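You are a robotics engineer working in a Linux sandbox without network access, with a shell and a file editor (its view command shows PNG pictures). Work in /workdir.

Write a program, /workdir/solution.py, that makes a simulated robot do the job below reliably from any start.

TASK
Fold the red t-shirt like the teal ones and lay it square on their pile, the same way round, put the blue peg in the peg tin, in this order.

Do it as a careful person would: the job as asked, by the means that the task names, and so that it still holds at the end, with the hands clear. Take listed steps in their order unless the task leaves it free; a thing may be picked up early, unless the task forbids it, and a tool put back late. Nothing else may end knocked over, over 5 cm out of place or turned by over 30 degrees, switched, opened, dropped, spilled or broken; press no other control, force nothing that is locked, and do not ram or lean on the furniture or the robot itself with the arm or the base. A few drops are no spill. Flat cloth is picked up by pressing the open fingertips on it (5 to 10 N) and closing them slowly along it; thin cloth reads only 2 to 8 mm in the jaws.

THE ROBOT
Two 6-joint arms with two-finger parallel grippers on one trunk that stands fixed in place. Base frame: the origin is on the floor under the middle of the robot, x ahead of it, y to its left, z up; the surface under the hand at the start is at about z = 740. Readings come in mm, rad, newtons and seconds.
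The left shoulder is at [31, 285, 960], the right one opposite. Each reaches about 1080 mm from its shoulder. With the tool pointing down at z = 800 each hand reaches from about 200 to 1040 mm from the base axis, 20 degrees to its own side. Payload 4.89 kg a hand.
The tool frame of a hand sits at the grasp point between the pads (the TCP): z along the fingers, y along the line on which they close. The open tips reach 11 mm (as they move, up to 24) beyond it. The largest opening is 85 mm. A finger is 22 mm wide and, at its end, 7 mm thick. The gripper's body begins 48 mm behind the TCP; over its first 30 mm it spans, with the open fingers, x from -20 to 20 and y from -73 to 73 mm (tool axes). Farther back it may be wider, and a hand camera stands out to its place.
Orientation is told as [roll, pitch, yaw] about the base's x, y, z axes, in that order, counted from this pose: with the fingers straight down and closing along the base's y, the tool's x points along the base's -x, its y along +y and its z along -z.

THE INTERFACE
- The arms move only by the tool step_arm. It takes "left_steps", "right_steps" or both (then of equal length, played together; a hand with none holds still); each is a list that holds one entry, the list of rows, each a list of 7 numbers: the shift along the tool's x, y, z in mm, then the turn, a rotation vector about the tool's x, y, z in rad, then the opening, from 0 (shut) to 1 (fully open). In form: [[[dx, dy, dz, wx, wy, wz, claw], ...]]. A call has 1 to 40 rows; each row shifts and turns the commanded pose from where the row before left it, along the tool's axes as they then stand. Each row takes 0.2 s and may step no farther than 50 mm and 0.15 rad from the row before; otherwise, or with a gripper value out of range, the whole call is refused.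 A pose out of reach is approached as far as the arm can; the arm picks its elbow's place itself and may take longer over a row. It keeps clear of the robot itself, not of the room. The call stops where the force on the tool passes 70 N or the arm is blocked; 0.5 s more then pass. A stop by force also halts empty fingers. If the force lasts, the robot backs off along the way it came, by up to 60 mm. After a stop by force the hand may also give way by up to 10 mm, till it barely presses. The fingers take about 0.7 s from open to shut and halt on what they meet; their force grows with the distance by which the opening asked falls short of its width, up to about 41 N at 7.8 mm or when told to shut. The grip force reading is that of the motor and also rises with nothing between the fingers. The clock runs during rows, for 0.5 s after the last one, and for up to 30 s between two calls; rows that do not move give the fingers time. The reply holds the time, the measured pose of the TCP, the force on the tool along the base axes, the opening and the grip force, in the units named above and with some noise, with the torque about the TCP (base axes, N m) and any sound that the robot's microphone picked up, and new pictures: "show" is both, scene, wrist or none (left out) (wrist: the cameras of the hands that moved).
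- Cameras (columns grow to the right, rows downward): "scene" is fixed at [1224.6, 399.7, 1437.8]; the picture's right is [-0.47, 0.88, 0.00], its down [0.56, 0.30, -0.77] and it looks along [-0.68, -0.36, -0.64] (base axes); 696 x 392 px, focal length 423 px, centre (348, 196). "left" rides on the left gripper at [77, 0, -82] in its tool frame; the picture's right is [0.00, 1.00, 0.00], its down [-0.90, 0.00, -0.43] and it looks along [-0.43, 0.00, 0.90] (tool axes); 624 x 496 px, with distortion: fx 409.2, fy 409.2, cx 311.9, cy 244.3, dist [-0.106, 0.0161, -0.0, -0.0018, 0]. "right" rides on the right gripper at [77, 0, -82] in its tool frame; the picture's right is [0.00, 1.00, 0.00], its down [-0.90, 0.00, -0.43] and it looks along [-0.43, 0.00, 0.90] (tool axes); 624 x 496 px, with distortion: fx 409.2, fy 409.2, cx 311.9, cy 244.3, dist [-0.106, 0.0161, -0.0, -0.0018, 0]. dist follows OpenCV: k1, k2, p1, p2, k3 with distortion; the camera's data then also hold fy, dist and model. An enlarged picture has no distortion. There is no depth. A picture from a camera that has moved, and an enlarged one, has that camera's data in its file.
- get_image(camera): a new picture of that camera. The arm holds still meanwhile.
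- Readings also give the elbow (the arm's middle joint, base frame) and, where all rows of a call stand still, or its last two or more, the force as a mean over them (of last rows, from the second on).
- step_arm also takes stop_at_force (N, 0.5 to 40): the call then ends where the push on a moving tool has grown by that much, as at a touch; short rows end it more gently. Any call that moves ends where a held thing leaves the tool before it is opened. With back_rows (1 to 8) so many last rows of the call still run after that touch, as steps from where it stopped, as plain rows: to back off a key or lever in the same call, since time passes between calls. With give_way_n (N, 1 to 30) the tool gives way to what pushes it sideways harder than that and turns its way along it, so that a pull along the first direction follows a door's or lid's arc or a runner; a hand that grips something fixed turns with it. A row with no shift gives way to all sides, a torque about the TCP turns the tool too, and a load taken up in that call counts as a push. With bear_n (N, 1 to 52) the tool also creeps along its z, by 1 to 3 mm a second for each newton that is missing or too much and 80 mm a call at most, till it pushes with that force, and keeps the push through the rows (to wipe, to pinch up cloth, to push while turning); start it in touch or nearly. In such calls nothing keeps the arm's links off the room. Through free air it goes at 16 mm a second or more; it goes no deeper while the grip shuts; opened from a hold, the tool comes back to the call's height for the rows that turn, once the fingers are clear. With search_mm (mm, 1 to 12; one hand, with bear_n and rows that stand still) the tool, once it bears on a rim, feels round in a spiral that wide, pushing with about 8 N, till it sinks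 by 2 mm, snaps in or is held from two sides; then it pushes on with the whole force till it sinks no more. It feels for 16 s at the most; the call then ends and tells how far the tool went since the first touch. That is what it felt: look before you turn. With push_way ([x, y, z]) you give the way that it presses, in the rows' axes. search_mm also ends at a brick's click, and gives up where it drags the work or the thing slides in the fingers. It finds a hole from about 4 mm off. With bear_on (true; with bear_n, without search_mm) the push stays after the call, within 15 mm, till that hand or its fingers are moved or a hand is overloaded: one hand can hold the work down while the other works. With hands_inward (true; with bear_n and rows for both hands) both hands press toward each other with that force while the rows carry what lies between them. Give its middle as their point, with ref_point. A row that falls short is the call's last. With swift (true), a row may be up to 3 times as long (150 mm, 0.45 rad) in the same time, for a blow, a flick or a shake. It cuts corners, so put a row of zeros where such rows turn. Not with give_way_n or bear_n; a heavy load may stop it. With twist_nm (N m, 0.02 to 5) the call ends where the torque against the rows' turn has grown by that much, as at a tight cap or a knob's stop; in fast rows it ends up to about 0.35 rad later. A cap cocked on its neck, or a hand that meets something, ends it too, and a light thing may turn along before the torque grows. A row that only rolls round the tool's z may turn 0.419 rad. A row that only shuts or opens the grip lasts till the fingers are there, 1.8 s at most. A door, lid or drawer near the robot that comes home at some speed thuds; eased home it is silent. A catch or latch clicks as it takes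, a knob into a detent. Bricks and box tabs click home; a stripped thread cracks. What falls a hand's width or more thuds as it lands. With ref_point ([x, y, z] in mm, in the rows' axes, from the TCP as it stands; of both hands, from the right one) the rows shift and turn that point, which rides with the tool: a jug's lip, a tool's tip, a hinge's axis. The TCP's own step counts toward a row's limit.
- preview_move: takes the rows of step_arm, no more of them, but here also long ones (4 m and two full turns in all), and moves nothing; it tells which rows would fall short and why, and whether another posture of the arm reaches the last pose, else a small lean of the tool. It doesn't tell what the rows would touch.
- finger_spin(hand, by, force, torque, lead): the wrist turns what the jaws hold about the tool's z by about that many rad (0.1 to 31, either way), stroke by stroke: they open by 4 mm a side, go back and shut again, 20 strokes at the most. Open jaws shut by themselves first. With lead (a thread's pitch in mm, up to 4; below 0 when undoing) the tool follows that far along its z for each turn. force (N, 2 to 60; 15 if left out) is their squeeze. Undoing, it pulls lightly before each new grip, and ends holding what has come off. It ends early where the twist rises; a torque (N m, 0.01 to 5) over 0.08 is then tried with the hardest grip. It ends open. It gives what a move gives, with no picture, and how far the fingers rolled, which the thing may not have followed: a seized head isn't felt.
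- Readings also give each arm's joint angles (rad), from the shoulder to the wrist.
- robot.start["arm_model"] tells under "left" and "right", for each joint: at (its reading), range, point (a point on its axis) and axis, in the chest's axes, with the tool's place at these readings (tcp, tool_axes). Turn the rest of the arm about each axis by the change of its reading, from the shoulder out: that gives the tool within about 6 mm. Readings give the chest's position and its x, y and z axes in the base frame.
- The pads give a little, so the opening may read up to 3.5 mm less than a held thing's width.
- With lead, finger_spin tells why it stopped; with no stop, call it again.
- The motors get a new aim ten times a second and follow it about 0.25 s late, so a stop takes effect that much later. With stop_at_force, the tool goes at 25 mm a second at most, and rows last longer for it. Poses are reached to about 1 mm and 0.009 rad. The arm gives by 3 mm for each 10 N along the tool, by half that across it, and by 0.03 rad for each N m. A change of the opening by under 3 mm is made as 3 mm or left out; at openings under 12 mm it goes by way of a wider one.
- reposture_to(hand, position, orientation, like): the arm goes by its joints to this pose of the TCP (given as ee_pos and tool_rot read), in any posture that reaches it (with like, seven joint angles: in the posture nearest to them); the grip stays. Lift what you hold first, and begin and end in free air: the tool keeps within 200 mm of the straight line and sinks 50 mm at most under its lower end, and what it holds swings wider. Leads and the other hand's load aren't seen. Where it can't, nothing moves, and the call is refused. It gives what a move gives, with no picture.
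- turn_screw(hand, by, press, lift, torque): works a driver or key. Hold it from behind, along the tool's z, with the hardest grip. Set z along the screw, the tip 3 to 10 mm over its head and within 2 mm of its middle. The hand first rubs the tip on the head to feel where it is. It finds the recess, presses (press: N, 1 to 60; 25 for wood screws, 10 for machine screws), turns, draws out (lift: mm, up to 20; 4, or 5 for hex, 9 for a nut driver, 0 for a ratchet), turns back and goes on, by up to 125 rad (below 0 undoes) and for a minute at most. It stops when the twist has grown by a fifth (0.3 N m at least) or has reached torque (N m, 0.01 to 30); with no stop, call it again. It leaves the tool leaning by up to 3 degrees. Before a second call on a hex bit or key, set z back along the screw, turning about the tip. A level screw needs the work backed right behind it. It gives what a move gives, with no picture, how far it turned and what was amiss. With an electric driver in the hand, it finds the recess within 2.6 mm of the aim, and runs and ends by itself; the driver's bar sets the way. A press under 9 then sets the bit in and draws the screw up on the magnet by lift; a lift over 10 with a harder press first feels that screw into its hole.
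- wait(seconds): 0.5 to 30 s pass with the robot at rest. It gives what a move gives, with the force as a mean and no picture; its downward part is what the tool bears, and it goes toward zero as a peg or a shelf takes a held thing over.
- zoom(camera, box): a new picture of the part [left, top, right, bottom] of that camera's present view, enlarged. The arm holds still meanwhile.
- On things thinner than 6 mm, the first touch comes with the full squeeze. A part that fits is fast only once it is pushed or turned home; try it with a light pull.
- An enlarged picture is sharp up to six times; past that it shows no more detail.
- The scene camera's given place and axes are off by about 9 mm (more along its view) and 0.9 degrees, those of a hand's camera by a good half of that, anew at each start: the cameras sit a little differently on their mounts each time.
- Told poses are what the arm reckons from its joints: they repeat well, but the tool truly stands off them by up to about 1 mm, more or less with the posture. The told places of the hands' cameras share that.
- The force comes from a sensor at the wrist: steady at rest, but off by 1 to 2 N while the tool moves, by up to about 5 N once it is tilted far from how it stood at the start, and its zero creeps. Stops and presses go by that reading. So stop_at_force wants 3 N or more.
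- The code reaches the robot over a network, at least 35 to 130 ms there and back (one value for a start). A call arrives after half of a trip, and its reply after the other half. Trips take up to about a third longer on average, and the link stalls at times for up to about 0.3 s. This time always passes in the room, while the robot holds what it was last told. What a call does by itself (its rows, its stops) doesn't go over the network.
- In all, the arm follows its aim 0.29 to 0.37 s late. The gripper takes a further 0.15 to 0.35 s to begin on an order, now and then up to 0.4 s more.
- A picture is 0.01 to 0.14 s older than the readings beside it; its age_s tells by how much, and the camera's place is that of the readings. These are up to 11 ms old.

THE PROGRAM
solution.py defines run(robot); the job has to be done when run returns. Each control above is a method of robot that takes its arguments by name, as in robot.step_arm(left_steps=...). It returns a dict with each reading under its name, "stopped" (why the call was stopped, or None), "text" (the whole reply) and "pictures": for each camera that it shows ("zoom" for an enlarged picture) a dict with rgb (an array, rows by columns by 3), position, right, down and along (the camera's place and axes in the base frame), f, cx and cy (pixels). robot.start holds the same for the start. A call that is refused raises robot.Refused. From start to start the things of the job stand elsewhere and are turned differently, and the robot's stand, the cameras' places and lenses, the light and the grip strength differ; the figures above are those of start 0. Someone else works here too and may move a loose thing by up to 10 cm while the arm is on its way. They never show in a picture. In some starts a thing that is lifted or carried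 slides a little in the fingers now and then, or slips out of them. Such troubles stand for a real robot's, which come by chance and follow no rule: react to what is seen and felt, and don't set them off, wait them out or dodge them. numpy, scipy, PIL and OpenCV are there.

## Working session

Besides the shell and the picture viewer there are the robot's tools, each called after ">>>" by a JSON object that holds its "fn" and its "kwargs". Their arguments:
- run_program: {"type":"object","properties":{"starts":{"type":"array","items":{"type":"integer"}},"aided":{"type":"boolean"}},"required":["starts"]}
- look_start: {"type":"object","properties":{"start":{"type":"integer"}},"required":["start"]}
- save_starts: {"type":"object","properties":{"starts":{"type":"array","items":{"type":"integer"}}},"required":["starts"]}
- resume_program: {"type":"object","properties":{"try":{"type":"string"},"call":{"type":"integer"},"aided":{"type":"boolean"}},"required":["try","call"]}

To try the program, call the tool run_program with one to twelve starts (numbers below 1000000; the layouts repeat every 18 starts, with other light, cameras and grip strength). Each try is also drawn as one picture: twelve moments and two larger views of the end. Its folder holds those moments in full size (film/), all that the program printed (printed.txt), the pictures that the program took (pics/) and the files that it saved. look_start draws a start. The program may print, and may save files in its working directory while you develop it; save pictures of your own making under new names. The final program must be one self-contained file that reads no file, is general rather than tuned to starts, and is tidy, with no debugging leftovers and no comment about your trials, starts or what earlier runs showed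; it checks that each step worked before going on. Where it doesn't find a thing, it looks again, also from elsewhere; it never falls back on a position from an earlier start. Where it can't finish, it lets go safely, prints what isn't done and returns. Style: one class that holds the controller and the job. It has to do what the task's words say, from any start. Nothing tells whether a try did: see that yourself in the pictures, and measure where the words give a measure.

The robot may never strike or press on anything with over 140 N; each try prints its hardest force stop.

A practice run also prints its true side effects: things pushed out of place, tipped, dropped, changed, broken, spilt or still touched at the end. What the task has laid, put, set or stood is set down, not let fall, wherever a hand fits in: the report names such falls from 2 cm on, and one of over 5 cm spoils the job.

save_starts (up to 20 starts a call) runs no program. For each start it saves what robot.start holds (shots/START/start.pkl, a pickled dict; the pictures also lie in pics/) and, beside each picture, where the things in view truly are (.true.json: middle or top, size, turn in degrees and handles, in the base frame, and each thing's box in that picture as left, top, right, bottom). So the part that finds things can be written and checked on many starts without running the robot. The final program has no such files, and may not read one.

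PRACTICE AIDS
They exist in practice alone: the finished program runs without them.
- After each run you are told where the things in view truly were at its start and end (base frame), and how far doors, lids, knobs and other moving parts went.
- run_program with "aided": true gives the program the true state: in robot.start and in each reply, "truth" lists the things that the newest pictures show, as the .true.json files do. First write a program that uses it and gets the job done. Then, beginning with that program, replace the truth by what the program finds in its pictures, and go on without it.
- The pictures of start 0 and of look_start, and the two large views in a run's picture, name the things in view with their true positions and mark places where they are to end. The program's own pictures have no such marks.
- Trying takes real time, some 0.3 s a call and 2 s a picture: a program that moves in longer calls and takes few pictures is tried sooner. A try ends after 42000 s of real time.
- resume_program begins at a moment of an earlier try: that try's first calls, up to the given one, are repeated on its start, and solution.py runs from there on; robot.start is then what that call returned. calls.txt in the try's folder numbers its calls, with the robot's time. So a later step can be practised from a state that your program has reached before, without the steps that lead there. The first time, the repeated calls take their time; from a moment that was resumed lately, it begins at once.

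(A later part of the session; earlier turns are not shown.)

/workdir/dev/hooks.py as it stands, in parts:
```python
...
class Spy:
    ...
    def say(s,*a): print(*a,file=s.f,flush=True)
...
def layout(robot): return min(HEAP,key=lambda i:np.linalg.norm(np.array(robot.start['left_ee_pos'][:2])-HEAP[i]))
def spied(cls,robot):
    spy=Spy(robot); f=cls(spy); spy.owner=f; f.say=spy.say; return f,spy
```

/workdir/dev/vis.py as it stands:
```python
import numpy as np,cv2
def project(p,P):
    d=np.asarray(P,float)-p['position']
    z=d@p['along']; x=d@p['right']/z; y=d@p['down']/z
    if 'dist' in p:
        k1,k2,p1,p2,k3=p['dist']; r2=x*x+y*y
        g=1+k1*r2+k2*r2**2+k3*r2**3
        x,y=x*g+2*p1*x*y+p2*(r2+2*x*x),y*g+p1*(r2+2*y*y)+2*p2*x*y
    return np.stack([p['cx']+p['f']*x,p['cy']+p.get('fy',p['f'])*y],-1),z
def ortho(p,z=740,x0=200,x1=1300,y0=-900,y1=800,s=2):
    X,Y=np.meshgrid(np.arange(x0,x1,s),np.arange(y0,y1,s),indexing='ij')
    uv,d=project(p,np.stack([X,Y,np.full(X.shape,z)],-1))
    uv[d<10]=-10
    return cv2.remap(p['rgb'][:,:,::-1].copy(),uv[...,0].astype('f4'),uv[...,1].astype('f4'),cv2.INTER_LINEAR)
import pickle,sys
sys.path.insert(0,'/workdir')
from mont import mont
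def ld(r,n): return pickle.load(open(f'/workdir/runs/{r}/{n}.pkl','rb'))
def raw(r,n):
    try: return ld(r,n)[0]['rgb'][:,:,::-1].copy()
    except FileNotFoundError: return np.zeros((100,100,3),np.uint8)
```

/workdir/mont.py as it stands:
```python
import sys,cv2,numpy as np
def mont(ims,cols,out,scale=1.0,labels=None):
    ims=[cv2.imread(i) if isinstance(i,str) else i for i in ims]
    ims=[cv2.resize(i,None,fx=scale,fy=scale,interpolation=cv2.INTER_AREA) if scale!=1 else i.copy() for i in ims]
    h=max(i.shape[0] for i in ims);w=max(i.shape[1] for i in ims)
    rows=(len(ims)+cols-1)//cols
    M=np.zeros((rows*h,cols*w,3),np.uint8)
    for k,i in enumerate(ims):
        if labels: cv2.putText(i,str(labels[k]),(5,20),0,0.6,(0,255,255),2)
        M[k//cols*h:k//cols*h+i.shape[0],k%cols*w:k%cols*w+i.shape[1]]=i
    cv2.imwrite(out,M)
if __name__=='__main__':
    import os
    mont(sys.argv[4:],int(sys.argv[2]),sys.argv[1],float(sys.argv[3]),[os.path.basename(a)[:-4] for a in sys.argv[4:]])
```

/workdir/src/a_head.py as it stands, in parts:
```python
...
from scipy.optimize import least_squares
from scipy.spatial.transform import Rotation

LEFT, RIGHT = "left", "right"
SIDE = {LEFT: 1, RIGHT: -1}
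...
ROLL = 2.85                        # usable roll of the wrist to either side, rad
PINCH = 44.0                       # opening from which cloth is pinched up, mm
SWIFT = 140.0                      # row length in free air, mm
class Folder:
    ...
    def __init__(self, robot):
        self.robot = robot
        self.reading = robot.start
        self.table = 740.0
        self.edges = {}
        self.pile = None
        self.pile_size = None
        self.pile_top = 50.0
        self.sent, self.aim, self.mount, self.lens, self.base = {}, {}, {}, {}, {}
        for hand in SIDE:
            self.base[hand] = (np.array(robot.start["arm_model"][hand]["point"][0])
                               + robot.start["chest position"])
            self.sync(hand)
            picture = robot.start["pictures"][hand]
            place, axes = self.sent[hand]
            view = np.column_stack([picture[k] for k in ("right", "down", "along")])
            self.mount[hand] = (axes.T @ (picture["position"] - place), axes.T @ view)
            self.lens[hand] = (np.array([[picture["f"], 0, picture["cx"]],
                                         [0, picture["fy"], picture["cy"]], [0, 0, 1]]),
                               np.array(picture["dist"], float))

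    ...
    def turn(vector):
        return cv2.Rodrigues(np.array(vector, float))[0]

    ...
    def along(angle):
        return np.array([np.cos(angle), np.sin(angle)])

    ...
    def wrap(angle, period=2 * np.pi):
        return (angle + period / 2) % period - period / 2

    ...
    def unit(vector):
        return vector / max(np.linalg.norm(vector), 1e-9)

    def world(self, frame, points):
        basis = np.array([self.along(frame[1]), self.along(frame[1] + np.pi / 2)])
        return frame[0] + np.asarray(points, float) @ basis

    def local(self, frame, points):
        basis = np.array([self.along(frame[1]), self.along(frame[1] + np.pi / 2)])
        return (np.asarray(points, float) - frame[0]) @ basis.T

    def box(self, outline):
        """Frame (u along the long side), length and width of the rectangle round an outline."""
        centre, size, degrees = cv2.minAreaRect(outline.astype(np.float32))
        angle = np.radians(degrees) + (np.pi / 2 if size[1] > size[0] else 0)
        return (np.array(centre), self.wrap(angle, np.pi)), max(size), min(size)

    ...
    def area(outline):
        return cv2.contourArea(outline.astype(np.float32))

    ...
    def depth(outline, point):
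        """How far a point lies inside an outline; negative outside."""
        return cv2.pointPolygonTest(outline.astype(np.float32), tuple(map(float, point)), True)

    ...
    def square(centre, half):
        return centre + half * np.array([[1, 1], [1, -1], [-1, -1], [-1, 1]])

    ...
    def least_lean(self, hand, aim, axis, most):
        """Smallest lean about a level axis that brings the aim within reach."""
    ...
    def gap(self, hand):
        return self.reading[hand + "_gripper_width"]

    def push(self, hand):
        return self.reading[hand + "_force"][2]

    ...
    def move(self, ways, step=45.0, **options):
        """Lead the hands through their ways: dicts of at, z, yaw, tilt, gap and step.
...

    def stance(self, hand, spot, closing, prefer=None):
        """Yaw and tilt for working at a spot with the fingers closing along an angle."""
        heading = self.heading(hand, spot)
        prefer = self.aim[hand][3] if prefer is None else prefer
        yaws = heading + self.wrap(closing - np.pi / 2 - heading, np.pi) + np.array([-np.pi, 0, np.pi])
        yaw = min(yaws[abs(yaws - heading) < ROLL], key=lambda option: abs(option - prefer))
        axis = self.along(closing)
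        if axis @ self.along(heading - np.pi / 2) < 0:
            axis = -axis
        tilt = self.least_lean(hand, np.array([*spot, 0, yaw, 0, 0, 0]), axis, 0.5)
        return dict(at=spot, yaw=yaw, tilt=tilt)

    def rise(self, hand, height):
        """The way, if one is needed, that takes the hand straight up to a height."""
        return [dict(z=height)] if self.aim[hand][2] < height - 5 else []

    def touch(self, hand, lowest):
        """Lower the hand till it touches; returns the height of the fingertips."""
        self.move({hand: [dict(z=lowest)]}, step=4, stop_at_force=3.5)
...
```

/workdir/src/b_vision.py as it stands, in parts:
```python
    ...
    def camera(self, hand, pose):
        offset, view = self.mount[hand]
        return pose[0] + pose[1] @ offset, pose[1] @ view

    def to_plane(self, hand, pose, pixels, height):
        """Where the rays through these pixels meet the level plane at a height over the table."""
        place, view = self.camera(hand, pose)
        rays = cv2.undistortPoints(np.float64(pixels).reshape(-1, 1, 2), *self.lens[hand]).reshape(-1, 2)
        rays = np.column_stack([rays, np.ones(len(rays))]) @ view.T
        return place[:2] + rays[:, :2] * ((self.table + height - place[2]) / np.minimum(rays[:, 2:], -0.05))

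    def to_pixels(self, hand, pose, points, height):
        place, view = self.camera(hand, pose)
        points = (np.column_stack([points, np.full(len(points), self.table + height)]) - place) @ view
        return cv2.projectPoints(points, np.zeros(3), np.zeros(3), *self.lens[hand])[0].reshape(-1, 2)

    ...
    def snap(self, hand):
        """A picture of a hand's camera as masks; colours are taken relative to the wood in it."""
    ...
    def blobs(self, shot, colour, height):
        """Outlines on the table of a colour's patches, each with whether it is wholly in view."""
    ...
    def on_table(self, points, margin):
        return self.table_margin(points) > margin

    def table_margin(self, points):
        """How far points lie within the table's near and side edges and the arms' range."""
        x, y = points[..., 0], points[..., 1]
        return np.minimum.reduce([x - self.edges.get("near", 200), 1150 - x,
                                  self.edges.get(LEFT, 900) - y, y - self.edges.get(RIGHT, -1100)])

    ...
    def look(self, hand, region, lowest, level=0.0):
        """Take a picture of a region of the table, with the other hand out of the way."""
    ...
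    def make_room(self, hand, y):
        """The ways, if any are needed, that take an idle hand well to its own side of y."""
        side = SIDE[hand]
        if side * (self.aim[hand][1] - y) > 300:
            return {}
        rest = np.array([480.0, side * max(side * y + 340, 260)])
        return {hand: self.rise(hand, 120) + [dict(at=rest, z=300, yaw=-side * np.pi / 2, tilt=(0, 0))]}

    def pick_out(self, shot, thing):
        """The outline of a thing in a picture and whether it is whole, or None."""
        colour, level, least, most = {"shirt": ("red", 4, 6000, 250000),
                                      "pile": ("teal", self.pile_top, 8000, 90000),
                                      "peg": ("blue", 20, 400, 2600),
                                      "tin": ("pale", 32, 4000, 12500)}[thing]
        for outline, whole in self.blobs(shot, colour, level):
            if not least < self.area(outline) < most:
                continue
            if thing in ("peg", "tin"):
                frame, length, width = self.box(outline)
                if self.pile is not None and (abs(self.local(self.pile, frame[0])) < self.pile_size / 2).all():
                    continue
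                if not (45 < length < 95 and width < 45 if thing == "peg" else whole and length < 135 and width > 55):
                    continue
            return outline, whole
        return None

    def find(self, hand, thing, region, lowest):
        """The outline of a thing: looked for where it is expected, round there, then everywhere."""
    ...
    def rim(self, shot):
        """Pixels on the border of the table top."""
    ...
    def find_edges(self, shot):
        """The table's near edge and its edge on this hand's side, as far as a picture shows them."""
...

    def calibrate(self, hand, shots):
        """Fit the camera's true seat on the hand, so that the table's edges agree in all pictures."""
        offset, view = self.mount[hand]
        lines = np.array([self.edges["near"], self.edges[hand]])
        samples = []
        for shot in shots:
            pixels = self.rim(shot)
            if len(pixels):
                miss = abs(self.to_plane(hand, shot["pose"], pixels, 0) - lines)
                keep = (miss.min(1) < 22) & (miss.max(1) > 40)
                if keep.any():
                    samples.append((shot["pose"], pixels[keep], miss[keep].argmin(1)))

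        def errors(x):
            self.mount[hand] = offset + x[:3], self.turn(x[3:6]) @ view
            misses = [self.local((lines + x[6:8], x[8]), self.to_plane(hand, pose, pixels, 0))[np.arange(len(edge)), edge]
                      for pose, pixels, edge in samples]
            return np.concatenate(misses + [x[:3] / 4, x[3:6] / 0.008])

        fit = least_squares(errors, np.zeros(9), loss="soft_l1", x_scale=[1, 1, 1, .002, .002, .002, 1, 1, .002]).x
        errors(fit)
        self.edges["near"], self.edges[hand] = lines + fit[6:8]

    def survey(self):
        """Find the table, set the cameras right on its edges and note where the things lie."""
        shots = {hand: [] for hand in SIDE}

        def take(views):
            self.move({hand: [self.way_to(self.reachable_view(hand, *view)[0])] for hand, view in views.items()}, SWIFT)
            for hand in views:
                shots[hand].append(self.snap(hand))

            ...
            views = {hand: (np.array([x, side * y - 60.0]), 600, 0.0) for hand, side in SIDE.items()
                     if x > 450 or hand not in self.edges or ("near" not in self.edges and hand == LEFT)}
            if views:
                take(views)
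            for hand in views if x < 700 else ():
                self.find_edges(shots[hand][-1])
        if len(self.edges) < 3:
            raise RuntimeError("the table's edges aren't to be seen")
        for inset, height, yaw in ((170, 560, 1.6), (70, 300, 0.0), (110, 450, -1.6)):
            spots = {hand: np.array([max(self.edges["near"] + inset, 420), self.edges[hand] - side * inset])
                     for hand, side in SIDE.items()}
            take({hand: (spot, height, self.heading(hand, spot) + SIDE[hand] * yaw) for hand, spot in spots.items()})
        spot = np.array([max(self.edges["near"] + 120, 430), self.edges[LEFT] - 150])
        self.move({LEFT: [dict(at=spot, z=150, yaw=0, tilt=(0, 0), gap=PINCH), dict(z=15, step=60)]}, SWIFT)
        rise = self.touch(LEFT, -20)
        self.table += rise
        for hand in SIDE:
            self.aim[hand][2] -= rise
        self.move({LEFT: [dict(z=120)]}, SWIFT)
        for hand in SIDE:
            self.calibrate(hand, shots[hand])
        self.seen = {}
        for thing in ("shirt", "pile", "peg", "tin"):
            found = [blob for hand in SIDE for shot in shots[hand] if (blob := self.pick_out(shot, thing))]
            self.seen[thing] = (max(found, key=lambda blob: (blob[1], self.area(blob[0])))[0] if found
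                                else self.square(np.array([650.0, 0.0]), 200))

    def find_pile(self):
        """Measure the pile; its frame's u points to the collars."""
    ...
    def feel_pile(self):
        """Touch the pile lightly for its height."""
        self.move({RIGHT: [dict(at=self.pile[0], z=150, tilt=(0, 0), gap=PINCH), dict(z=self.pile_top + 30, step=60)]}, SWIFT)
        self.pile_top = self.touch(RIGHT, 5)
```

```bash
cd /workdir; python3 - <<'E'
import re
s=open('src/b_vision.py').read()
a=s.index('    def calibrate'); b=s.index('    def survey')
s=s[:a]+'''    def calibrate(self, hand, shots):
        """Fit the camera's true seat on the hand, so that the table's edges agree in all pictures."""
        offset, view = self.mount[hand]
        lines = np.array([self.edges["near"], self.edges[hand]])
        samples = []
        for shot in shots:
            pixels = self.rim(shot)
            if len(pixels) and self.on_table(self.camera(hand, shot["pose"])[0][:2], 15):
                miss = abs(self.to_plane(hand, shot["pose"], pixels, 0) - lines)
                for edge in (0, 1):
                    keep = (miss[:, edge] < 35) & (miss[:, 1 - edge] > 50)
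                    if keep.sum() > 10:
                        samples.append((shot["pose"], pixels[keep], edge))

        def errors(x):
            self.mount[hand] = offset + x[:3], self.turn(x[3:6]) @ view
            parts = [x[:3] / 4, x[3:6] / 0.007, x[6:] / [50, 50, 0.01]]
            for pose, pixels, edge in samples:
                miss = self.local((lines + x[6:8], x[8]), self.to_plane(hand, pose, pixels, 0))[:, edge]
                parts.append(miss / (1 + miss ** 2) ** 0.25 * 5 / np.sqrt(len(miss)))
            return np.concatenate(parts)

        fit = least_squares(errors, np.zeros(9), x_scale=[1, 1, 1, .002, .002, .002, 1, 1, .002]).x
        errors(fit)
        self.edges["near"], self.edges[hand] = lines + fit[6:8]

'''+s[b:]
s=s.replace('        self.seen = {}\n','')
s=s.replace('"pile": ("teal", self.pile_top, 8000, 90000)','"pile": ("teal", self.pile_top - 12, 8000, 90000)')
open('src/b_vision.py','w').write(s)
s=open('src/a_head.py').read()
s=s.replace("        self.edges = {}\n","        self.edges = {}\n        self.seen = {}\n")
open('src/a_head.py','w').write(s)
E
cat src/a_head.py src/b_vision.py src/d_peg.py > dev/lib.py
cat > dev/off.py <<'E'
"""Offline helpers: rebuild a Folder from a try's pickles."""
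import sys,glob,os; sys.path.insert(0,'/workdir/dev')
from vis import *
import lib
class R:
    def get_image(s,camera): return {'pictures':{camera:s.p}}
def folder(k=0,cls=None):
    rb=R(); rb.start=pickle.load(open(f'/workdir/shots/{k%18}/start.pkl','rb')); return (cls or lib.Folder)(rb)
def names(r,tag=''): return sorted(os.path.basename(x)[:-4] for x in glob.glob(f'/workdir/runs/{r}/p[0-9]*{tag}*.pkl'))
def shot(f,r,n,use_mount=True):
    p,tr,mount,pose,table=ld(r,n); f.robot.p=p; f.table=table
    h=[x for x in open(f'/workdir/runs/{r}/log.txt') if x.startswith(f'#{int(n[1:4])} pic')][0].split()[2]
    f.lens[h]=(np.array([[p['f'],0,p['cx']],[0,p['fy'],p['cy']],[0,0,1]]),np.array(p['dist'],float))
    if use_mount: f.mount[h]=mount
    sh=f.snap(h); sh['pose']=pose; sh['rgb']=p['rgb']; sh['truth']=tr; return sh
E
cat > /tmp/a.py <<'E'
import sys; sys.path.insert(0,'/workdir/dev')
from off import *
for k in (1,4,6,11,16,17):
    r=f'006_start{k}'; f=folder(k); S={'left':[],'right':[]}
    for n in names(r,'survey'):
        sh=shot(f,r,n); S[sh['hand']].append(sh)
    for h in S:
        for sh in S[h][1:]: f.find_edges(sh)
    m0=dict(f.mount)
    for h in S:
        f.calibrate(h,S[h]); print(k,h,(f.mount[h][0]-m0[h][0]).round(1),cv2.Rodrigues(f.mount[h][1]@m0[h][1].T)[0].ravel().round(4),{a:round(float(b),1) for a,b in f.edges.items()})
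    f.pile_top=52
    for n in names(r,'pile')[-1:]+names(r,'peg')[:2]:
        sh=shot(f,r,n,False); th='pile' if 'pile' in n else 'tin' if n==names(r,'peg')[0] else 'peg'
        o=f.pick_out(sh,th)[0]; b=f.box(o); print('   ',th,b[0][0].round(1),round(np.degrees(b[0][1]),1),np.round(b[1:]),end='')
    try:
        import json
        T=json.load(open(f'/workdir/shots/{k}/pics/000_scene.true.json'))['things']; print('\n    true',[(t['name'][-8:],t['centre'][:2]) for t in T if 'centre' in t and t['name'] in('blue peg','peg tin','folded teal t-shirt')])
    except Exception as e: print(e)
E
python3 /tmp/a.py
```

```text
1 left [-2.6  0.9 -2.2] [-0.0101 -0.0018 -0.0002] {'near': 422.3, 'left': 206.4, 'right': -1022.0}
1 right [ 1.2 -2.7  1.2] [-0.0012 -0.0073  0.0051] {'near': 416.7, 'left': 206.4, 'right': -1021.9}
    pile [ 631.9 -462.4] -2.3 [227. 191.]    tin [ 646.5 -687.7] 40.4 [108.  82.]    peg [ 524.2 -719.8] -11.5 [73. 19.]
    true [('blue peg', [524.0, -719.0])]
4 left [-2.5 -0.1 -2.8] [ 0.0042 -0.0048 -0.0075] {'near': 270.1, 'left': 559.7, 'right': -675.4}
4 right [-5.1  3.6 -2.1] [-0.0025  0.0021 -0.0065] {'near': 269.7, 'left': 559.7, 'right': -668.7}
    pile [ 450. -106.] 3.7 [222. 187.]    tin [ 343.6 -327.8] 31.7 [104.  79.]    peg [ 451.2 -402.4] 39.4 [71. 17.]
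    true [('blue peg', [452.0, -405.0]), (' t-shirt', [452.0, -105.0]), (' t-shirt', [454.0, -112.0]), ('peg tin', [344.0, -330.0])]
6 left [ 4.9 -2.8 -4.3] [ 0.007   0.0011 -0.0001] {'near': 270.0, 'left': 659.9, 'right': -569.0}
6 right [-0.7 -1.2  3.7] [-0.0014  0.0027 -0.0019] {'near': 271.3, 'left': 659.9, 'right': -567.9}
    pile [468.5  26.5] 0.5 [216. 182.]    tin [ 544.1 -167.6] 88.3 [102.  76.]    peg [ 451.5 -311. ] -2.4 [68. 18.]
    true [('blue peg', [451.0, -310.0]), (' t-shirt', [470.0, 27.0]), ('peg tin', [543.0, -167.0]), (' t-shirt', [468.0, 18.0])]
11 left [ 0.3 -3.7  4.8] [ 0.0004 -0.0039  0.0008] {'near': 424.1, 'left': 505.4, 'right': -728.7}
11 right [-5.8  1.4  0.2] [-0.0085 -0.012  -0.005 ] {'near': 419.3, 'left': 505.4, 'right': -720.4}
    pile [ 614.8 -117. ] -7.4 [222. 188.]    tin [ 622.9 -388.3] 23.5 [105.  79.]    peg [ 519.2 -338.4] 77.5 [74. 18.]
    true [('blue peg', [517.0, -337.0]), (' t-shirt', [616.0, -116.0]), (' t-shirt', [614.0, -130.0]), ('peg tin', [622.0, -387.0])]
16 left [-0.3 -3.4  6. ] [ 0.0041 -0.0034 -0.0035] {'near': 419.3, 'left': 609.7, 'right': -615.6}
16 right [-1.7 -4.1  4. ] [ 0.0007  0.0015 -0.0048] {'near': 422.8, 'left': 609.7, 'right': -618.5}
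    pile [662.5 -12.2] -3.5 [216. 182.]    tin [ 706.  -251.7] 62.7 [101.  77.]    peg [ 526.8 -179.7] -30.0 [71. 17.]
    true [('blue peg', [525.0, -181.0]), (' t-shirt', [663.0, -12.0]), (' t-shirt', [661.0, -25.0]), ('peg tin', [704.0, -252.0])]
17 left [ 1.7 -0.5 -3. ] [-0.0014  0.0055 -0.0005] {'near': 422.0, 'left': 508.1, 'right': -716.2}
17 right [ 0.5  5.1 -5.4] [ 0.0071 -0.0065  0.0027] {'near': 419.3, 'left': 508.1, 'right': -719.7}
    pile [ 627.6 -165.3] -1.1 [223. 188.]    tin [ 692.6 -371.5] 24.4 [106.  80.]    peg [ 584.6 -440. ] 53.3 [73. 20.]
    true [('blue peg', [585.0, -441.0]), (' t-shirt', [629.0, -165.0]), (' t-shirt', [627.0, -176.0]), ('peg tin', [692.0, -372.0])]
```

```bash
cd /workdir; python3 - <<'E'
s=open('src/b_vision.py').read()
s=s.replace("((170, 560, 1.6), (70, 300, 0.0), (110, 450, -1.6))","((45, 480, 1.6), (200, 330, 0.0), (120, 400, -1.6))")
open('src/b_vision.py','w').write(s)
s=open('src/a_head.py').read()
s=s.replace("from scipy.spatial.transform import Rotation","from scipy.spatial import cKDTree\nfrom scipy.spatial.transform import Rotation")
a=s.index('    def stance'); b=s.index('    def rise')
s=s[:a]+'''    def stance(self, hand, spot, closing, prefer=None):
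        """Yaw and tilt for working at a spot with the fingers closing along an angle.

        Both fingertips stay level; far out, the closing line turns across the arm for that.
        """
        heading = self.heading(hand, spot)
        prefer = self.aim[hand][3] if prefer is None else prefer
        across = self.angle(spot - self.base[hand][:2]) - np.pi / 2
        for share in np.linspace(1, 0, 9):
            line = across + share * self.wrap(closing - across, np.pi)
            yaws = heading + self.wrap(line - np.pi / 2 - heading, np.pi) + np.array([-np.pi, 0, np.pi])
            yaw = min(yaws[abs(yaws - heading) < ROLL], key=lambda option: abs(option - prefer))
            tilt = self.least_lean(hand, np.array([*spot, 0, yaw, 0, 0, 0]), self.along(line), 0.55)
            if np.linalg.norm(tilt) < 0.54:
                break
        return dict(at=spot, yaw=yaw, tilt=tilt)

'''+s[b:]
open('src/a_head.py','w').write(s)
E
cat > src/c_cloth.py <<'E'

    # ------------------------------------------------------- handling of cloth

    def pinch(self, grips, level=0.0):
        """Pinch up cloth; a grip is a stance and the spot over which the fingers are to meet."""
        self.move({hand: [dict(z=max(self.aim[hand][2], 140)), dict(stance, z=level + 130, gap=PINCH),
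                          dict(z=level + 30, step=70)] for hand, (stance, _) in grips.items()}, SWIFT)
        idle = {hand: self.push(hand) for hand in grips}
        self.move({hand: [dict(z=level + 0.5)] for hand in grips}, 12)
        ease = {hand: np.clip((self.push(hand) - idle[hand] - 6) * 0.25, -1.5, 8) for hand in grips}
        self.move({hand: [dict(at=spot, z=level + ease[hand], gap=0)] for hand, (_, spot) in grips.items()})
        self.check_grip(grips)

    def check_grip(self, hands):
        for hand in hands:
            if self.gap(hand) < 0.8:
                raise RuntimeError(f"the {hand} hand holds no cloth")

    def edge_grip(self, hand, spot, outward, prefer=None):
        """A grip in which one finger stays on a spot and the other comes in from outward."""
        stance = self.stance(hand, spot, outward, prefer)
        line = self.along(stance["yaw"] + np.pi / 2)
        stance["at"] = spot + line * np.sign(line @ self.along(outward)) * PINCH / 2
        return stance, spot

    def release(self, hands, gap=PINCH, wipe=(0, 0)):
        self.move({hand: [dict(gap=gap), dict(at=self.aim[hand][:2] + wipe, z=self.aim[hand][2] + 2, step=15),
                          dict(z=self.aim[hand][2] + 40, step=25), dict(z=self.aim[hand][2] + 85)] for hand in hands})

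    def pair(self):
        """Frame midway between the hands, with the left one on its left, and their distance."""
        left, right = self.aim[LEFT][:2], self.aim[RIGHT][:2]
        return ((left + right) / 2, self.angle(left - right) - np.pi / 2), np.linalg.norm(left - right)

    def carry(self, frame, path, span=None, **options):
        """Lead both hands side by side through points (u, height[, step]) of a frame."""
        (_, angle), apart = self.pair()
        turn = self.wrap(frame[1] - angle)
        self.move({hand: [dict(at=self.world(frame, (point[0], side * (span or apart) / 2)), z=point[1], tilt=(0, 0),
                               yaw=self.aim[hand][3] + turn, step=point[2] if len(point) > 2 else 45) for point in path]
                   for hand, side in SIDE.items()}, **options)
        self.check_grip(SIDE)

    # --------------------------------------------------------- spreading it out

    def pattern(self):
        """Rough outline of the flat shirt; u runs from the neck to the hem."""
        half = np.array([[0, 55], [40, 160], [120, 255], [200, 200], [170, 160], [300, 160], [435, 160]])
        return np.vstack([half, half[::-1] * [1, -1]])

    def off_pile(self, points):
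        """How far points lie from the pile."""
        return np.linalg.norm(np.maximum(abs(self.local(self.pile, points)) - self.pile_size / 2, 0), axis=-1)

    def strain(self, hand, points):
        """How far points lie outside the ring in which a hand works upright."""
        distance = self.distance(hand, points)
        return np.maximum(distance - 915, 0) + 3 * np.maximum(340 - distance, 0)

    def plan_place(self):
        """The frame in which the flat shirt lies on the table, clear of the pile and within reach."""
        pattern = self.pattern()

        def cost(frame):
            points = self.world(frame, pattern)
            over = np.maximum(14 - self.table_margin(points), 0).max() + np.maximum(50 - self.off_pile(points), 0).max()
            reach = sum(self.strain(hand, self.world(frame, [[25, side * 65], [410, side * 140], [425, side * 65]])).max()
                        for hand, side in SIDE.items())
            return 8 * over + reach + 60 * abs(frame[1]) + 0.05 * frame[0][0]

        near, left = self.edges["near"], self.edges[LEFT]
        return min(((np.array([near + x, left - y]), angle) for x in range(20, 200, 12) for y in range(200, 340, 8)
                    for angle in np.linspace(-0.4, 0.2, 7)), key=cost)

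    def see_shirt(self, region=None):
        region = self.seen["shirt"] if region is None else region
        centre = region.mean(0)
        self.seen["shirt"] = self.find(LEFT, "shirt", centre + 1.1 * (region - centre), 380)
        return self.seen["shirt"]

    def tip_of(self, outline, corner, radius=38):
        """The middle of the cloth round a corner of the outline."""
        grid = np.mgrid[-radius:radius + 1:4, -radius:radius + 1:4].reshape(2, -1).T
        grid = corner + grid[np.linalg.norm(grid, axis=1) <= radius]
        outline = outline[::3]
        return np.mean([point for point in grid if self.depth(outline, point) > 0] or [corner], axis=0)

    def tips(self, outline):
        """Spots just inside the two points of an outline that lie farthest apart."""
        hull = cv2.convexHull(outline.astype(np.float32)).reshape(-1, 2).astype(float)
        apart = np.linalg.norm(hull[:, None] - hull, axis=2)
        return [self.tip_of(outline, hull[i], 30) for i in np.unravel_index(apart.argmax(), apart.shape)]

    def swing(self, far, near):
        """Draw one tip round the other, to where the right hand reaches it."""
        start, radius = self.angle(far - near), np.linalg.norm(far - near)

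        def cost(goal):
            spot = near + goal[1] * self.along(goal[0])
            return (6 * max(75 - self.off_pile(spot), 0) + 6 * max(50 - self.table_margin(spot), 0)
                    + self.strain(RIGHT, spot) + self.strain(LEFT, spot) + 80 * abs(goal[0] + 1.65) + (365 - goal[1]))

        end, length = min(itertools.product(np.linspace(-2.4, -1.1, 14), range(290, 366, 15)), key=cost)
        stance = self.stance(LEFT, far, start + np.pi / 2, start)
        self.pinch({LEFT: (stance, far)})
        ways = [dict(z=65)]
        for share, height in ((0.33, 85), (0.66, 85), (1, 35)):
            angle = start + (end - start) * share
            ways.append(dict(at=near + (radius + (length - radius) * share) * self.along(angle), z=height,
                             yaw=stance["yaw"] + angle - start, tilt=(0, 0)))
        self.move({LEFT: ways + [dict(z=5, step=30)]})
        self.check_grip([LEFT])
        self.release([LEFT], 60)

    def hang_out(self, left, right, line):
        """Lift the shirt by two tips, draw it taut and lay it down toward the robot, ending at u = line."""
        across = self.angle(left - right)
        self.pinch({LEFT: (self.stance(LEFT, left, across + np.pi / 2, across - np.pi), left),
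                    RIGHT: (self.stance(RIGHT, right, across + np.pi / 2, across), right)})
        frame = self.pair()[0]
        self.carry(frame, [(0, 170)])
        self.carry(self.place, [(min(line + 330, 330), 420)], 440)
        self.carry(self.place, [(min(line + 330, 330), 420, 6)], 580, stop_at_force=3.5)
        self.carry(self.place, [(line + 400, 400), (line + 370, 330), (line + 20, 36), (line, 8, 30)], self.pair()[1] - 15)
        self.release(SIDE, 52)

    def fit_hem(self, outline):
        """Frame in the middle of the hem, with u outward, half its width, and the misfit in mm."""
        tree = cKDTree(outline)

        def misses(x):
            sides = [(u, side * x[3]) for side in (1, -1) for u in np.linspace(-160, -35, 8)]
            hem = [(0, v) for v in np.linspace(30 - x[3], x[3] - 30, 14)]
            return np.append(tree.query(self.world((x[:2], x[2]), sides + hem))[0], (x[3] - 160) / 6)

        guesses = []
        for angle in np.radians(range(-180, 180, 4)):
            u, v = self.local((0, angle), outline).T
            band = v[abs(u - u.max() + 90) < 50]
            if len(band):
                origin = self.world((0, angle), (u.max() - 6, (band.min() + band.max()) / 2))
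                guesses.append(np.array([*origin, angle, np.ptp(band) / 2]))
        guess = min(guesses, key=lambda x: abs(misses(x)).mean())
        fit = least_squares(misses, guess, loss="soft_l1", f_scale=3, x_scale=[1, 1, 0.005, 1], max_nfev=25).x
        return (fit[:2], fit[2]), fit[3], abs(misses(fit)).mean()

    def corner(self, outline, frame, direction, among=None):
        """The point of an outline that lies farthest in a direction of a frame, in that frame."""
        points = self.local(frame, outline)
        points = points if among is None else points[among(*points.T)]
        if not len(points):
            raise RuntimeError("the shirt doesn't lie as expected")
        return points[(points @ direction).argmax()]

    def lay_by_hem(self, outline, hem, path):
        """Lift the shirt by the corners of its hem and lay it down away from the robot."""
        grips = {}
        for hand, side in SIDE.items():
            spot = self.corner(outline, hem, (1, side), lambda u, v: u > -80) - self.inset * np.array([0.85, side * 0.85])
            grips[hand] = self.edge_grip(hand, self.world(hem, spot), hem[1] + side * np.pi / 4, hem[1] - side * np.pi / 2)
        self.pinch(grips)
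        self.carry(self.pair()[0], [(-20, 60)])
        end = 435 - 0.85 * self.inset
        self.carry(self.place, path + [(end - 25, 32), (end, 7, 25)])
        self.release(SIDE)

    def measure_flat(self, outline):
        """Frame of the flat shirt, from between its neck points to the middle of its hem, and its length."""
        hem = self.fit_hem(outline)[0]
        neck = np.mean([self.corner(outline, hem, (-1, 0), lambda u, v: (side * v > 20) & (side * v < 100))
                        for side in (1, -1)], axis=0)
        origin = self.world(hem, neck)
        return (origin, self.angle(hem[0] - origin)), np.linalg.norm(neck)

    # ------------------------------------------------------------------ folding

    def turn_in(self, hand, frame, spot, goal, level):
        """Fold a side over: carry a spot of its border to a goal, both given in the shirt's frame."""
        outward = frame[1] + self.angle(spot - goal)
        start, end = self.world(frame, [spot, goal])
        prefer = frame[1] - SIDE[hand] * np.pi / 2 if self.closing == "along" else frame[1]
        if self.closing == "along":
            self.pinch({hand: (self.stance(hand, start, frame[1], prefer), start)})
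        else:
            self.pinch({hand: self.edge_grip(hand, start, outward, prefer)})
        radius = np.linalg.norm(end - start) / 2
        self.move({hand: [dict(at=start + (end - start) * share, z=level + 6 + rise * radius, step=30)
                          for share, rise in ((0.12, 0.3), (0.5, 0.6), (0.86, 0.3), (1, 0))]})
        self.check_grip([hand])
        self.release([hand], 30, -25 * self.along(outward))

    def fold_sides(self, frame, length):
        half = self.pile_size[1] / 2
        for part, side in (("sleeve", 1), ("hem", -1), ("sleeve", -1), ("hem", 1)):
            outline = self.seen["shirt"]
            if part == "sleeve":
                tip = self.corner(outline, frame, (0, side), lambda u, v: u < 280)
                inward = self.unit(self.local(frame, self.tip_of(outline, self.world(frame, tip), 50)) - tip)
                spot = tip + inward * (self.inset + 6) * (0.6 if self.closing == "along" else 1)
                goal = np.array([spot[0], side * (2 * half + 6) - spot[1]])
            else:
                inset = np.array([24, side * self.inset * (0.55 if self.closing == "along" else 1)])
                spot = self.corner(outline, frame, (1, side), lambda u, v: u > 300) - inset
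                goal = np.array([length - inset[0], side * (2 * half + 6 - self.half_width) + inset[1]])
            hand = LEFT if side > 0 or self.strain(RIGHT, self.world(frame, goal)) > 30 else RIGHT
            self.make_way(hand, self.world(frame, [spot, goal]))
            self.turn_in(hand, frame, spot, goal, 9 if (part, side) == ("sleeve", -1) else 5)
            self.see_shirt()

    def make_way(self, hand, points):
        other = RIGHT if hand == LEFT else LEFT
        ways = self.make_room(other, points[:, 1].min() if hand == LEFT else points[:, 1].max())
        if ways:
            self.move(ways, SWIFT)

    def strip_frame(self, outline, frame):
        """Frame at the middle of the folded shirt's collar end, with its length and width."""
        (centre, angle), length, width = self.box(outline)
        angle = frame[1] + self.wrap(angle - frame[1], np.pi)
        return (centre - length / 2 * self.along(angle), angle), length, width

    def take_end(self, outline, frame, way, width, level):
        """Pinch both corners of the near (way -1) or far (way 1) end; returns the u of the grips."""
        v = width / 2 - 26
        u = np.mean([self.corner(outline, frame, (way, 0), lambda _, w: abs(w - side * (v + 8)) < 5)[0] for side in (1, -1)])
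        u -= way * self.inset
        self.pinch({hand: self.edge_grip(hand, self.world(frame, (u, side * v)), frame[1] + (way < 0) * np.pi,
                                         frame[1] - side * np.pi / 2) for hand, side in SIDE.items()}, level)
        return u

    def z_lay(self, frame, length, held):
        """Lift the strip by its shoulders and lay it on the pile, hem first, doubling it on the way."""
        size, top = self.pile_size[0], self.pile_top
        hang = length - held
        lower = length - size - 8
        hem = lower - size / 2
        self.carry(frame, [(held + 15, 50, 25), (length - 60, hang - 20), (length - 40, hang + top + 25)])
        self.carry(self.pile, [(hem, hang + top + 25), (hem, hang + top + 25), (hem, hang + top + 25), (hem, hang + top + 2, 12)])
        self.carry(self.pile, [(hem - lower - 18, hang + top - lower - 12, 25), (size / 2 - held - 25, top + 48, 25),
                               (size / 2 - held, top + 20, 12)])
        self.release(SIDE, 36, 14 * self.along(self.pile[1]))

    def fold_over(self, frame, start, end):
        """Carry the held end of the strip over to u = end."""
        radius = abs(end - start) / 2
        self.carry(frame, [(start + (end - start) * share, 18 + rise * radius, 32)
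                           for share, rise in ((0.08, 0.2), (0.5, 0.75), (0.9, 0.2), (1, 0))])
        self.release(SIDE, 36, np.sign(end - start) * 14 * self.along(frame[1]))

    def lift_onto_pile(self, frame, held, collar):
        """Peel the folded shirt off by its fold and lay it on the pile, collar first."""
        size, top = self.pile_size[0], self.pile_top
        hang, way = abs(collar - held), np.sign(collar - held)
        self.carry(frame, [(held + way * 15, 50, 25), (collar - way * 40, hang - 10), (collar - way * 30, hang + top + 25)])
        self.carry(self.pile, [(size / 2, hang + top + 25), (size / 2, hang + top + 25), (size / 2 - 3, hang + top + 4, 12)])
        self.carry(self.pile, [(size / 2 - hang + 18, top + 32, 25), (size / 2 - hang, top + 8, 12)])
        self.release(SIDE, 40)
E
cat > dev/t2.py <<'E'
VAR={0:('H','across',30,'a'),7:('H','across',48,'d'),16:('H','along',30,'a'),13:('H','across',30,'b'),
     8:('H2','across',30,'d'),9:('H2','across',48,'a'),6:('H2','along',30,'d'),1:('H2','across',30,'a'),
     10:('V','across',30,'a'),4:('V','across',48,'b'),12:('V','along',40,'d'),5:('V','across',40,'a')}
def run(robot):
    f,spy=spied(Folder,robot); k=layout(robot)
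    opening,f.closing,f.inset,ending=VAR[k]; spy.say('RES',k,VAR[k])
    carry=f.carry
    def seen_carry(frame,path,*a,**kw):
        carry(frame,path,*a,**kw)
        if spy.tag in('hem','end','lift'): spy.get_image('scene')
    f.carry=seen_carry
    try:
        spy.tag='survey'; f.survey()
        spy.tag='pile'; f.find_pile(); f.feel_pile(); f.find_pile()
        f.place=f.plan_place()
        spy.say('RES pile',f.pile[0].round(1),round(np.degrees(f.pile[1]),1),f.pile_size.round(),round(f.pile_top,1),'place',f.place,f.edges)
        spy.tag='heap'; o=f.see_shirt()
        near,far=sorted(f.tips(o),key=lambda p:p[0]); spy.say('RES tips',near.round(),far.round())
        f.swing(far,near)
        spy.tag='mid'; o=f.see_shirt(np.vstack([o,f.square(f.aim[LEFT][:2],40)]))
        right,left=sorted(f.tips(o),key=lambda p:p[1]); spy.say('RES tips',right.round(),left.round())
        line=130 if opening=='V' else 70
        f.hang_out(left,right,line)
        spy.tag='C'; o=f.see_shirt(f.world(f.place,f.pattern()))
        hem,half,mis=f.fit_hem(o); spy.say('RES C',f.local(f.place,hem[0]).round(),round(hem[1]-f.place[1],3),round(half),round(mis,1),round(f.area(o)))
        spy.tag='hem'
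        if opening=='H': f.lay_by_hem(o,hem,[(150,300),(-20,440),(-20,440),(5,400)])
        if opening=='H2': f.lay_by_hem(o,hem,[(150,230),(-20,340),(0,330),(120,280)])
        if opening=='V':
            pts=f.local(hem,o); e=[np.array([pts[abs(pts[:,1]-v)<6,0].min(),v]) for v in(110,-110)]
            n=f.unit(e[0]-e[1]); n=np.array([n[1],-n[0]]); grips={}; goal=[]
            for h,s in SIDE.items():
                q=np.array([-435+18+f.inset*0.8,s*100.]); goal.append(q); p=q-2*((q-e[0])@n)*n-8*n
                grips[h]=f.edge_grip(h,f.world(hem,p),hem[1]+f.angle(n),hem[1]-s*np.pi/2)
            lev={10:3.5,4:2.5,12:4.5,5:1.5}[k]
            f.move({h:[dict(z=max(f.aim[h][2],140)),dict(g[0],z=130,gap=PINCH),dict(z=30,step=70)] for h,g in grips.items()},SWIFT)
            f.move({h:[dict(z=lev+0.5)] for h in SIDE},12)
            f.move({h:[dict(at=g[1],z=lev,gap=0)] for h,g in grips.items()})
            u0=f.local(hem,f.pair()[0][0])[0]; u1=goal[0][0]-12
            f.carry(hem,[(u0+(u1-u0)*.15,40,25),(u0+(u1-u0)*.5,60,25)])
            f.carry(hem,[(u0+(u1-u0)*.9,25,25),(u1,7,20)])
            f.release(SIDE,36,-14*f.along(hem[1]))
        spy.tag='flat'; o=f.see_shirt(f.world(f.place,f.pattern()))
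        hem,f.half_width,mis=f.fit_hem(o); frame,length=f.measure_flat(o)
        spy.say('RES flat',f.local(f.place,frame[0]).round(),round(frame[1]-f.place[1],3),round(length),round(f.half_width),round(mis,1),round(f.area(o)))
        if length<390 or mis>12: raise RuntimeError('not flat')
        spy.tag='side'; f.fold_sides(frame,length)
        o=f.seen['shirt']; frame,length,width=f.strip_frame(o,frame); spy.say('RES strip',round(length),round(width))
        spy.tag='end'; size=f.pile_size[0]; width=min(width,200)
        if ending=='a':
            held=f.take_end(o,frame,-1,width,2); f.z_lay(frame,length,held)
        else:
            if ending=='d':
                u=f.take_end(o,frame,-1,width,2); f.fold_over(frame,u,2*size-8-u)
                fold,way=size-0,-1
                f.fold=None
            else:
                u=f.take_end(o,frame,1,width,2); f.fold_over(frame,u,2*size+8-u); way=1
            spy.tag='half'; o=f.see_shirt(f.world(frame,[[0,100],[0,-100],[460,100],[460,-100]]))
            fr2,l2,w2=f.strip_frame(o,frame); spy.say('RES half',round(l2),round(w2))
            if abs(f.wrap(fr2[1]-frame[1]))>0.5: fr2=frame
            spy.tag='lift'
            collar=f.corner(o,fr2,(-way,0))[0]
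            held=f.take_end(o,fr2,way,min(w2,200),5); f.lift_onto_pile(fr2,held,collar)
        spy.tag='done'
        sh=f.look(RIGHT,f.square(f.pile[0],150),380,70)
        o=f.blobs(sh,'red',f.pile_top+8)[0][0]; p=f.local(f.pile,o); spy.say('RES done',p.min(0).round(),p.max(0).round(),(f.pile_size/2).round())
        spy.get_image('scene'); print('ok')
    except Exception as e:
        spy.say(traceback.format_exc()); print('FAIL',spy.tag,str(e)[:80])
        try: spy.tag='fail'; spy.get_image('scene')
        except Exception: pass
E
sed -i 's/end = 435 - 0.85/end = 435 - 0.85/' src/c_cloth.py
python3 - <<'E'
s=open('/workdir/dev/t2.py').read()
s=s.replace("u=f.take_end(o,frame,-1,width,2); f.fold_over(frame,u,2*size-8-u)\n                fold,way=size-0,-1\n                f.fold=None","u=f.take_end(o,frame,-1,width,2); f.fold_over(frame,u,2*size+4-u); way=-1")
open('/workdir/dev/t2.py','w').write(s)
E
cat src/a_head.py src/b_vision.py src/c_cloth.py src/d_peg.py > dev/lib.py
cat > /tmp/a.py <<'E'
import sys,time; sys.path.insert(0,'/workdir/dev')
from off import *
from scipy.spatial.transform import Rotation as Rot
ims=[]
for k in (0,7,8,16):
    f=folder(k); r=f'005_start{k}'
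    for n in('heap','mid','flat'):
        p,tr=ld(r,n); f.robot.p=p; sh=f.snap('left')
        view=np.column_stack([p[x] for x in('right','down','along')]); axes=view@f.mount['left'][1].T
        sh['pose']=(np.array(p['position'])-axes@f.mount['left'][0],axes)
        o=f.pick_out(sh,'shirt')[0]; t=[x for x in tr if 'red' in x['name']][0]
        im=p['rgb'][:,:,::-1].copy()
        def dot(P,c):
            for x,y in f.to_pixels('left',sh['pose'],np.array(P,float).reshape(-1,2),3): cv2.circle(im,(int(x),int(y)),3,c,-1)
        dot(np.array(t['own_corners'])[:,:2],(255,255,0))
        t0=time.time()
        if n!='flat': dot(f.tips(o),(0,255,0))
        hem,half,mis=f.fit_hem(o); print(k,n,round(half),round(mis,1),round(f.area(o)),round(time.time()-t0,2))
        if n=='flat': dot(f.world(hem,[[0,half],[0,-half],[-150,half],[-150,-half]]),(0,255,0))
        ims.append(im[:400,100:560])
mont(ims,3,'/workdir/v/a.png',0.9)
E
python3 /tmp/a.py
```

```text
0 heap 83 6.7 29896 0.04
0 mid 74 8.3 49691 0.04
0 flat 160 1.3 102054 0.03
7 heap 82 6.4 27914 0.03
7 mid 32 4.5 48219 0.04
7 flat 156 1.5 93077 0.03
8 heap 81 6.5 28019 0.04
8 mid 68 8.0 45790 0.05
8 flat 156 1.3 96654 0.03
16 heap 96 5.1 30908 0.03
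16 mid 32 5.9 54990 0.03
16 flat 162 1.2 101914 0.02
```

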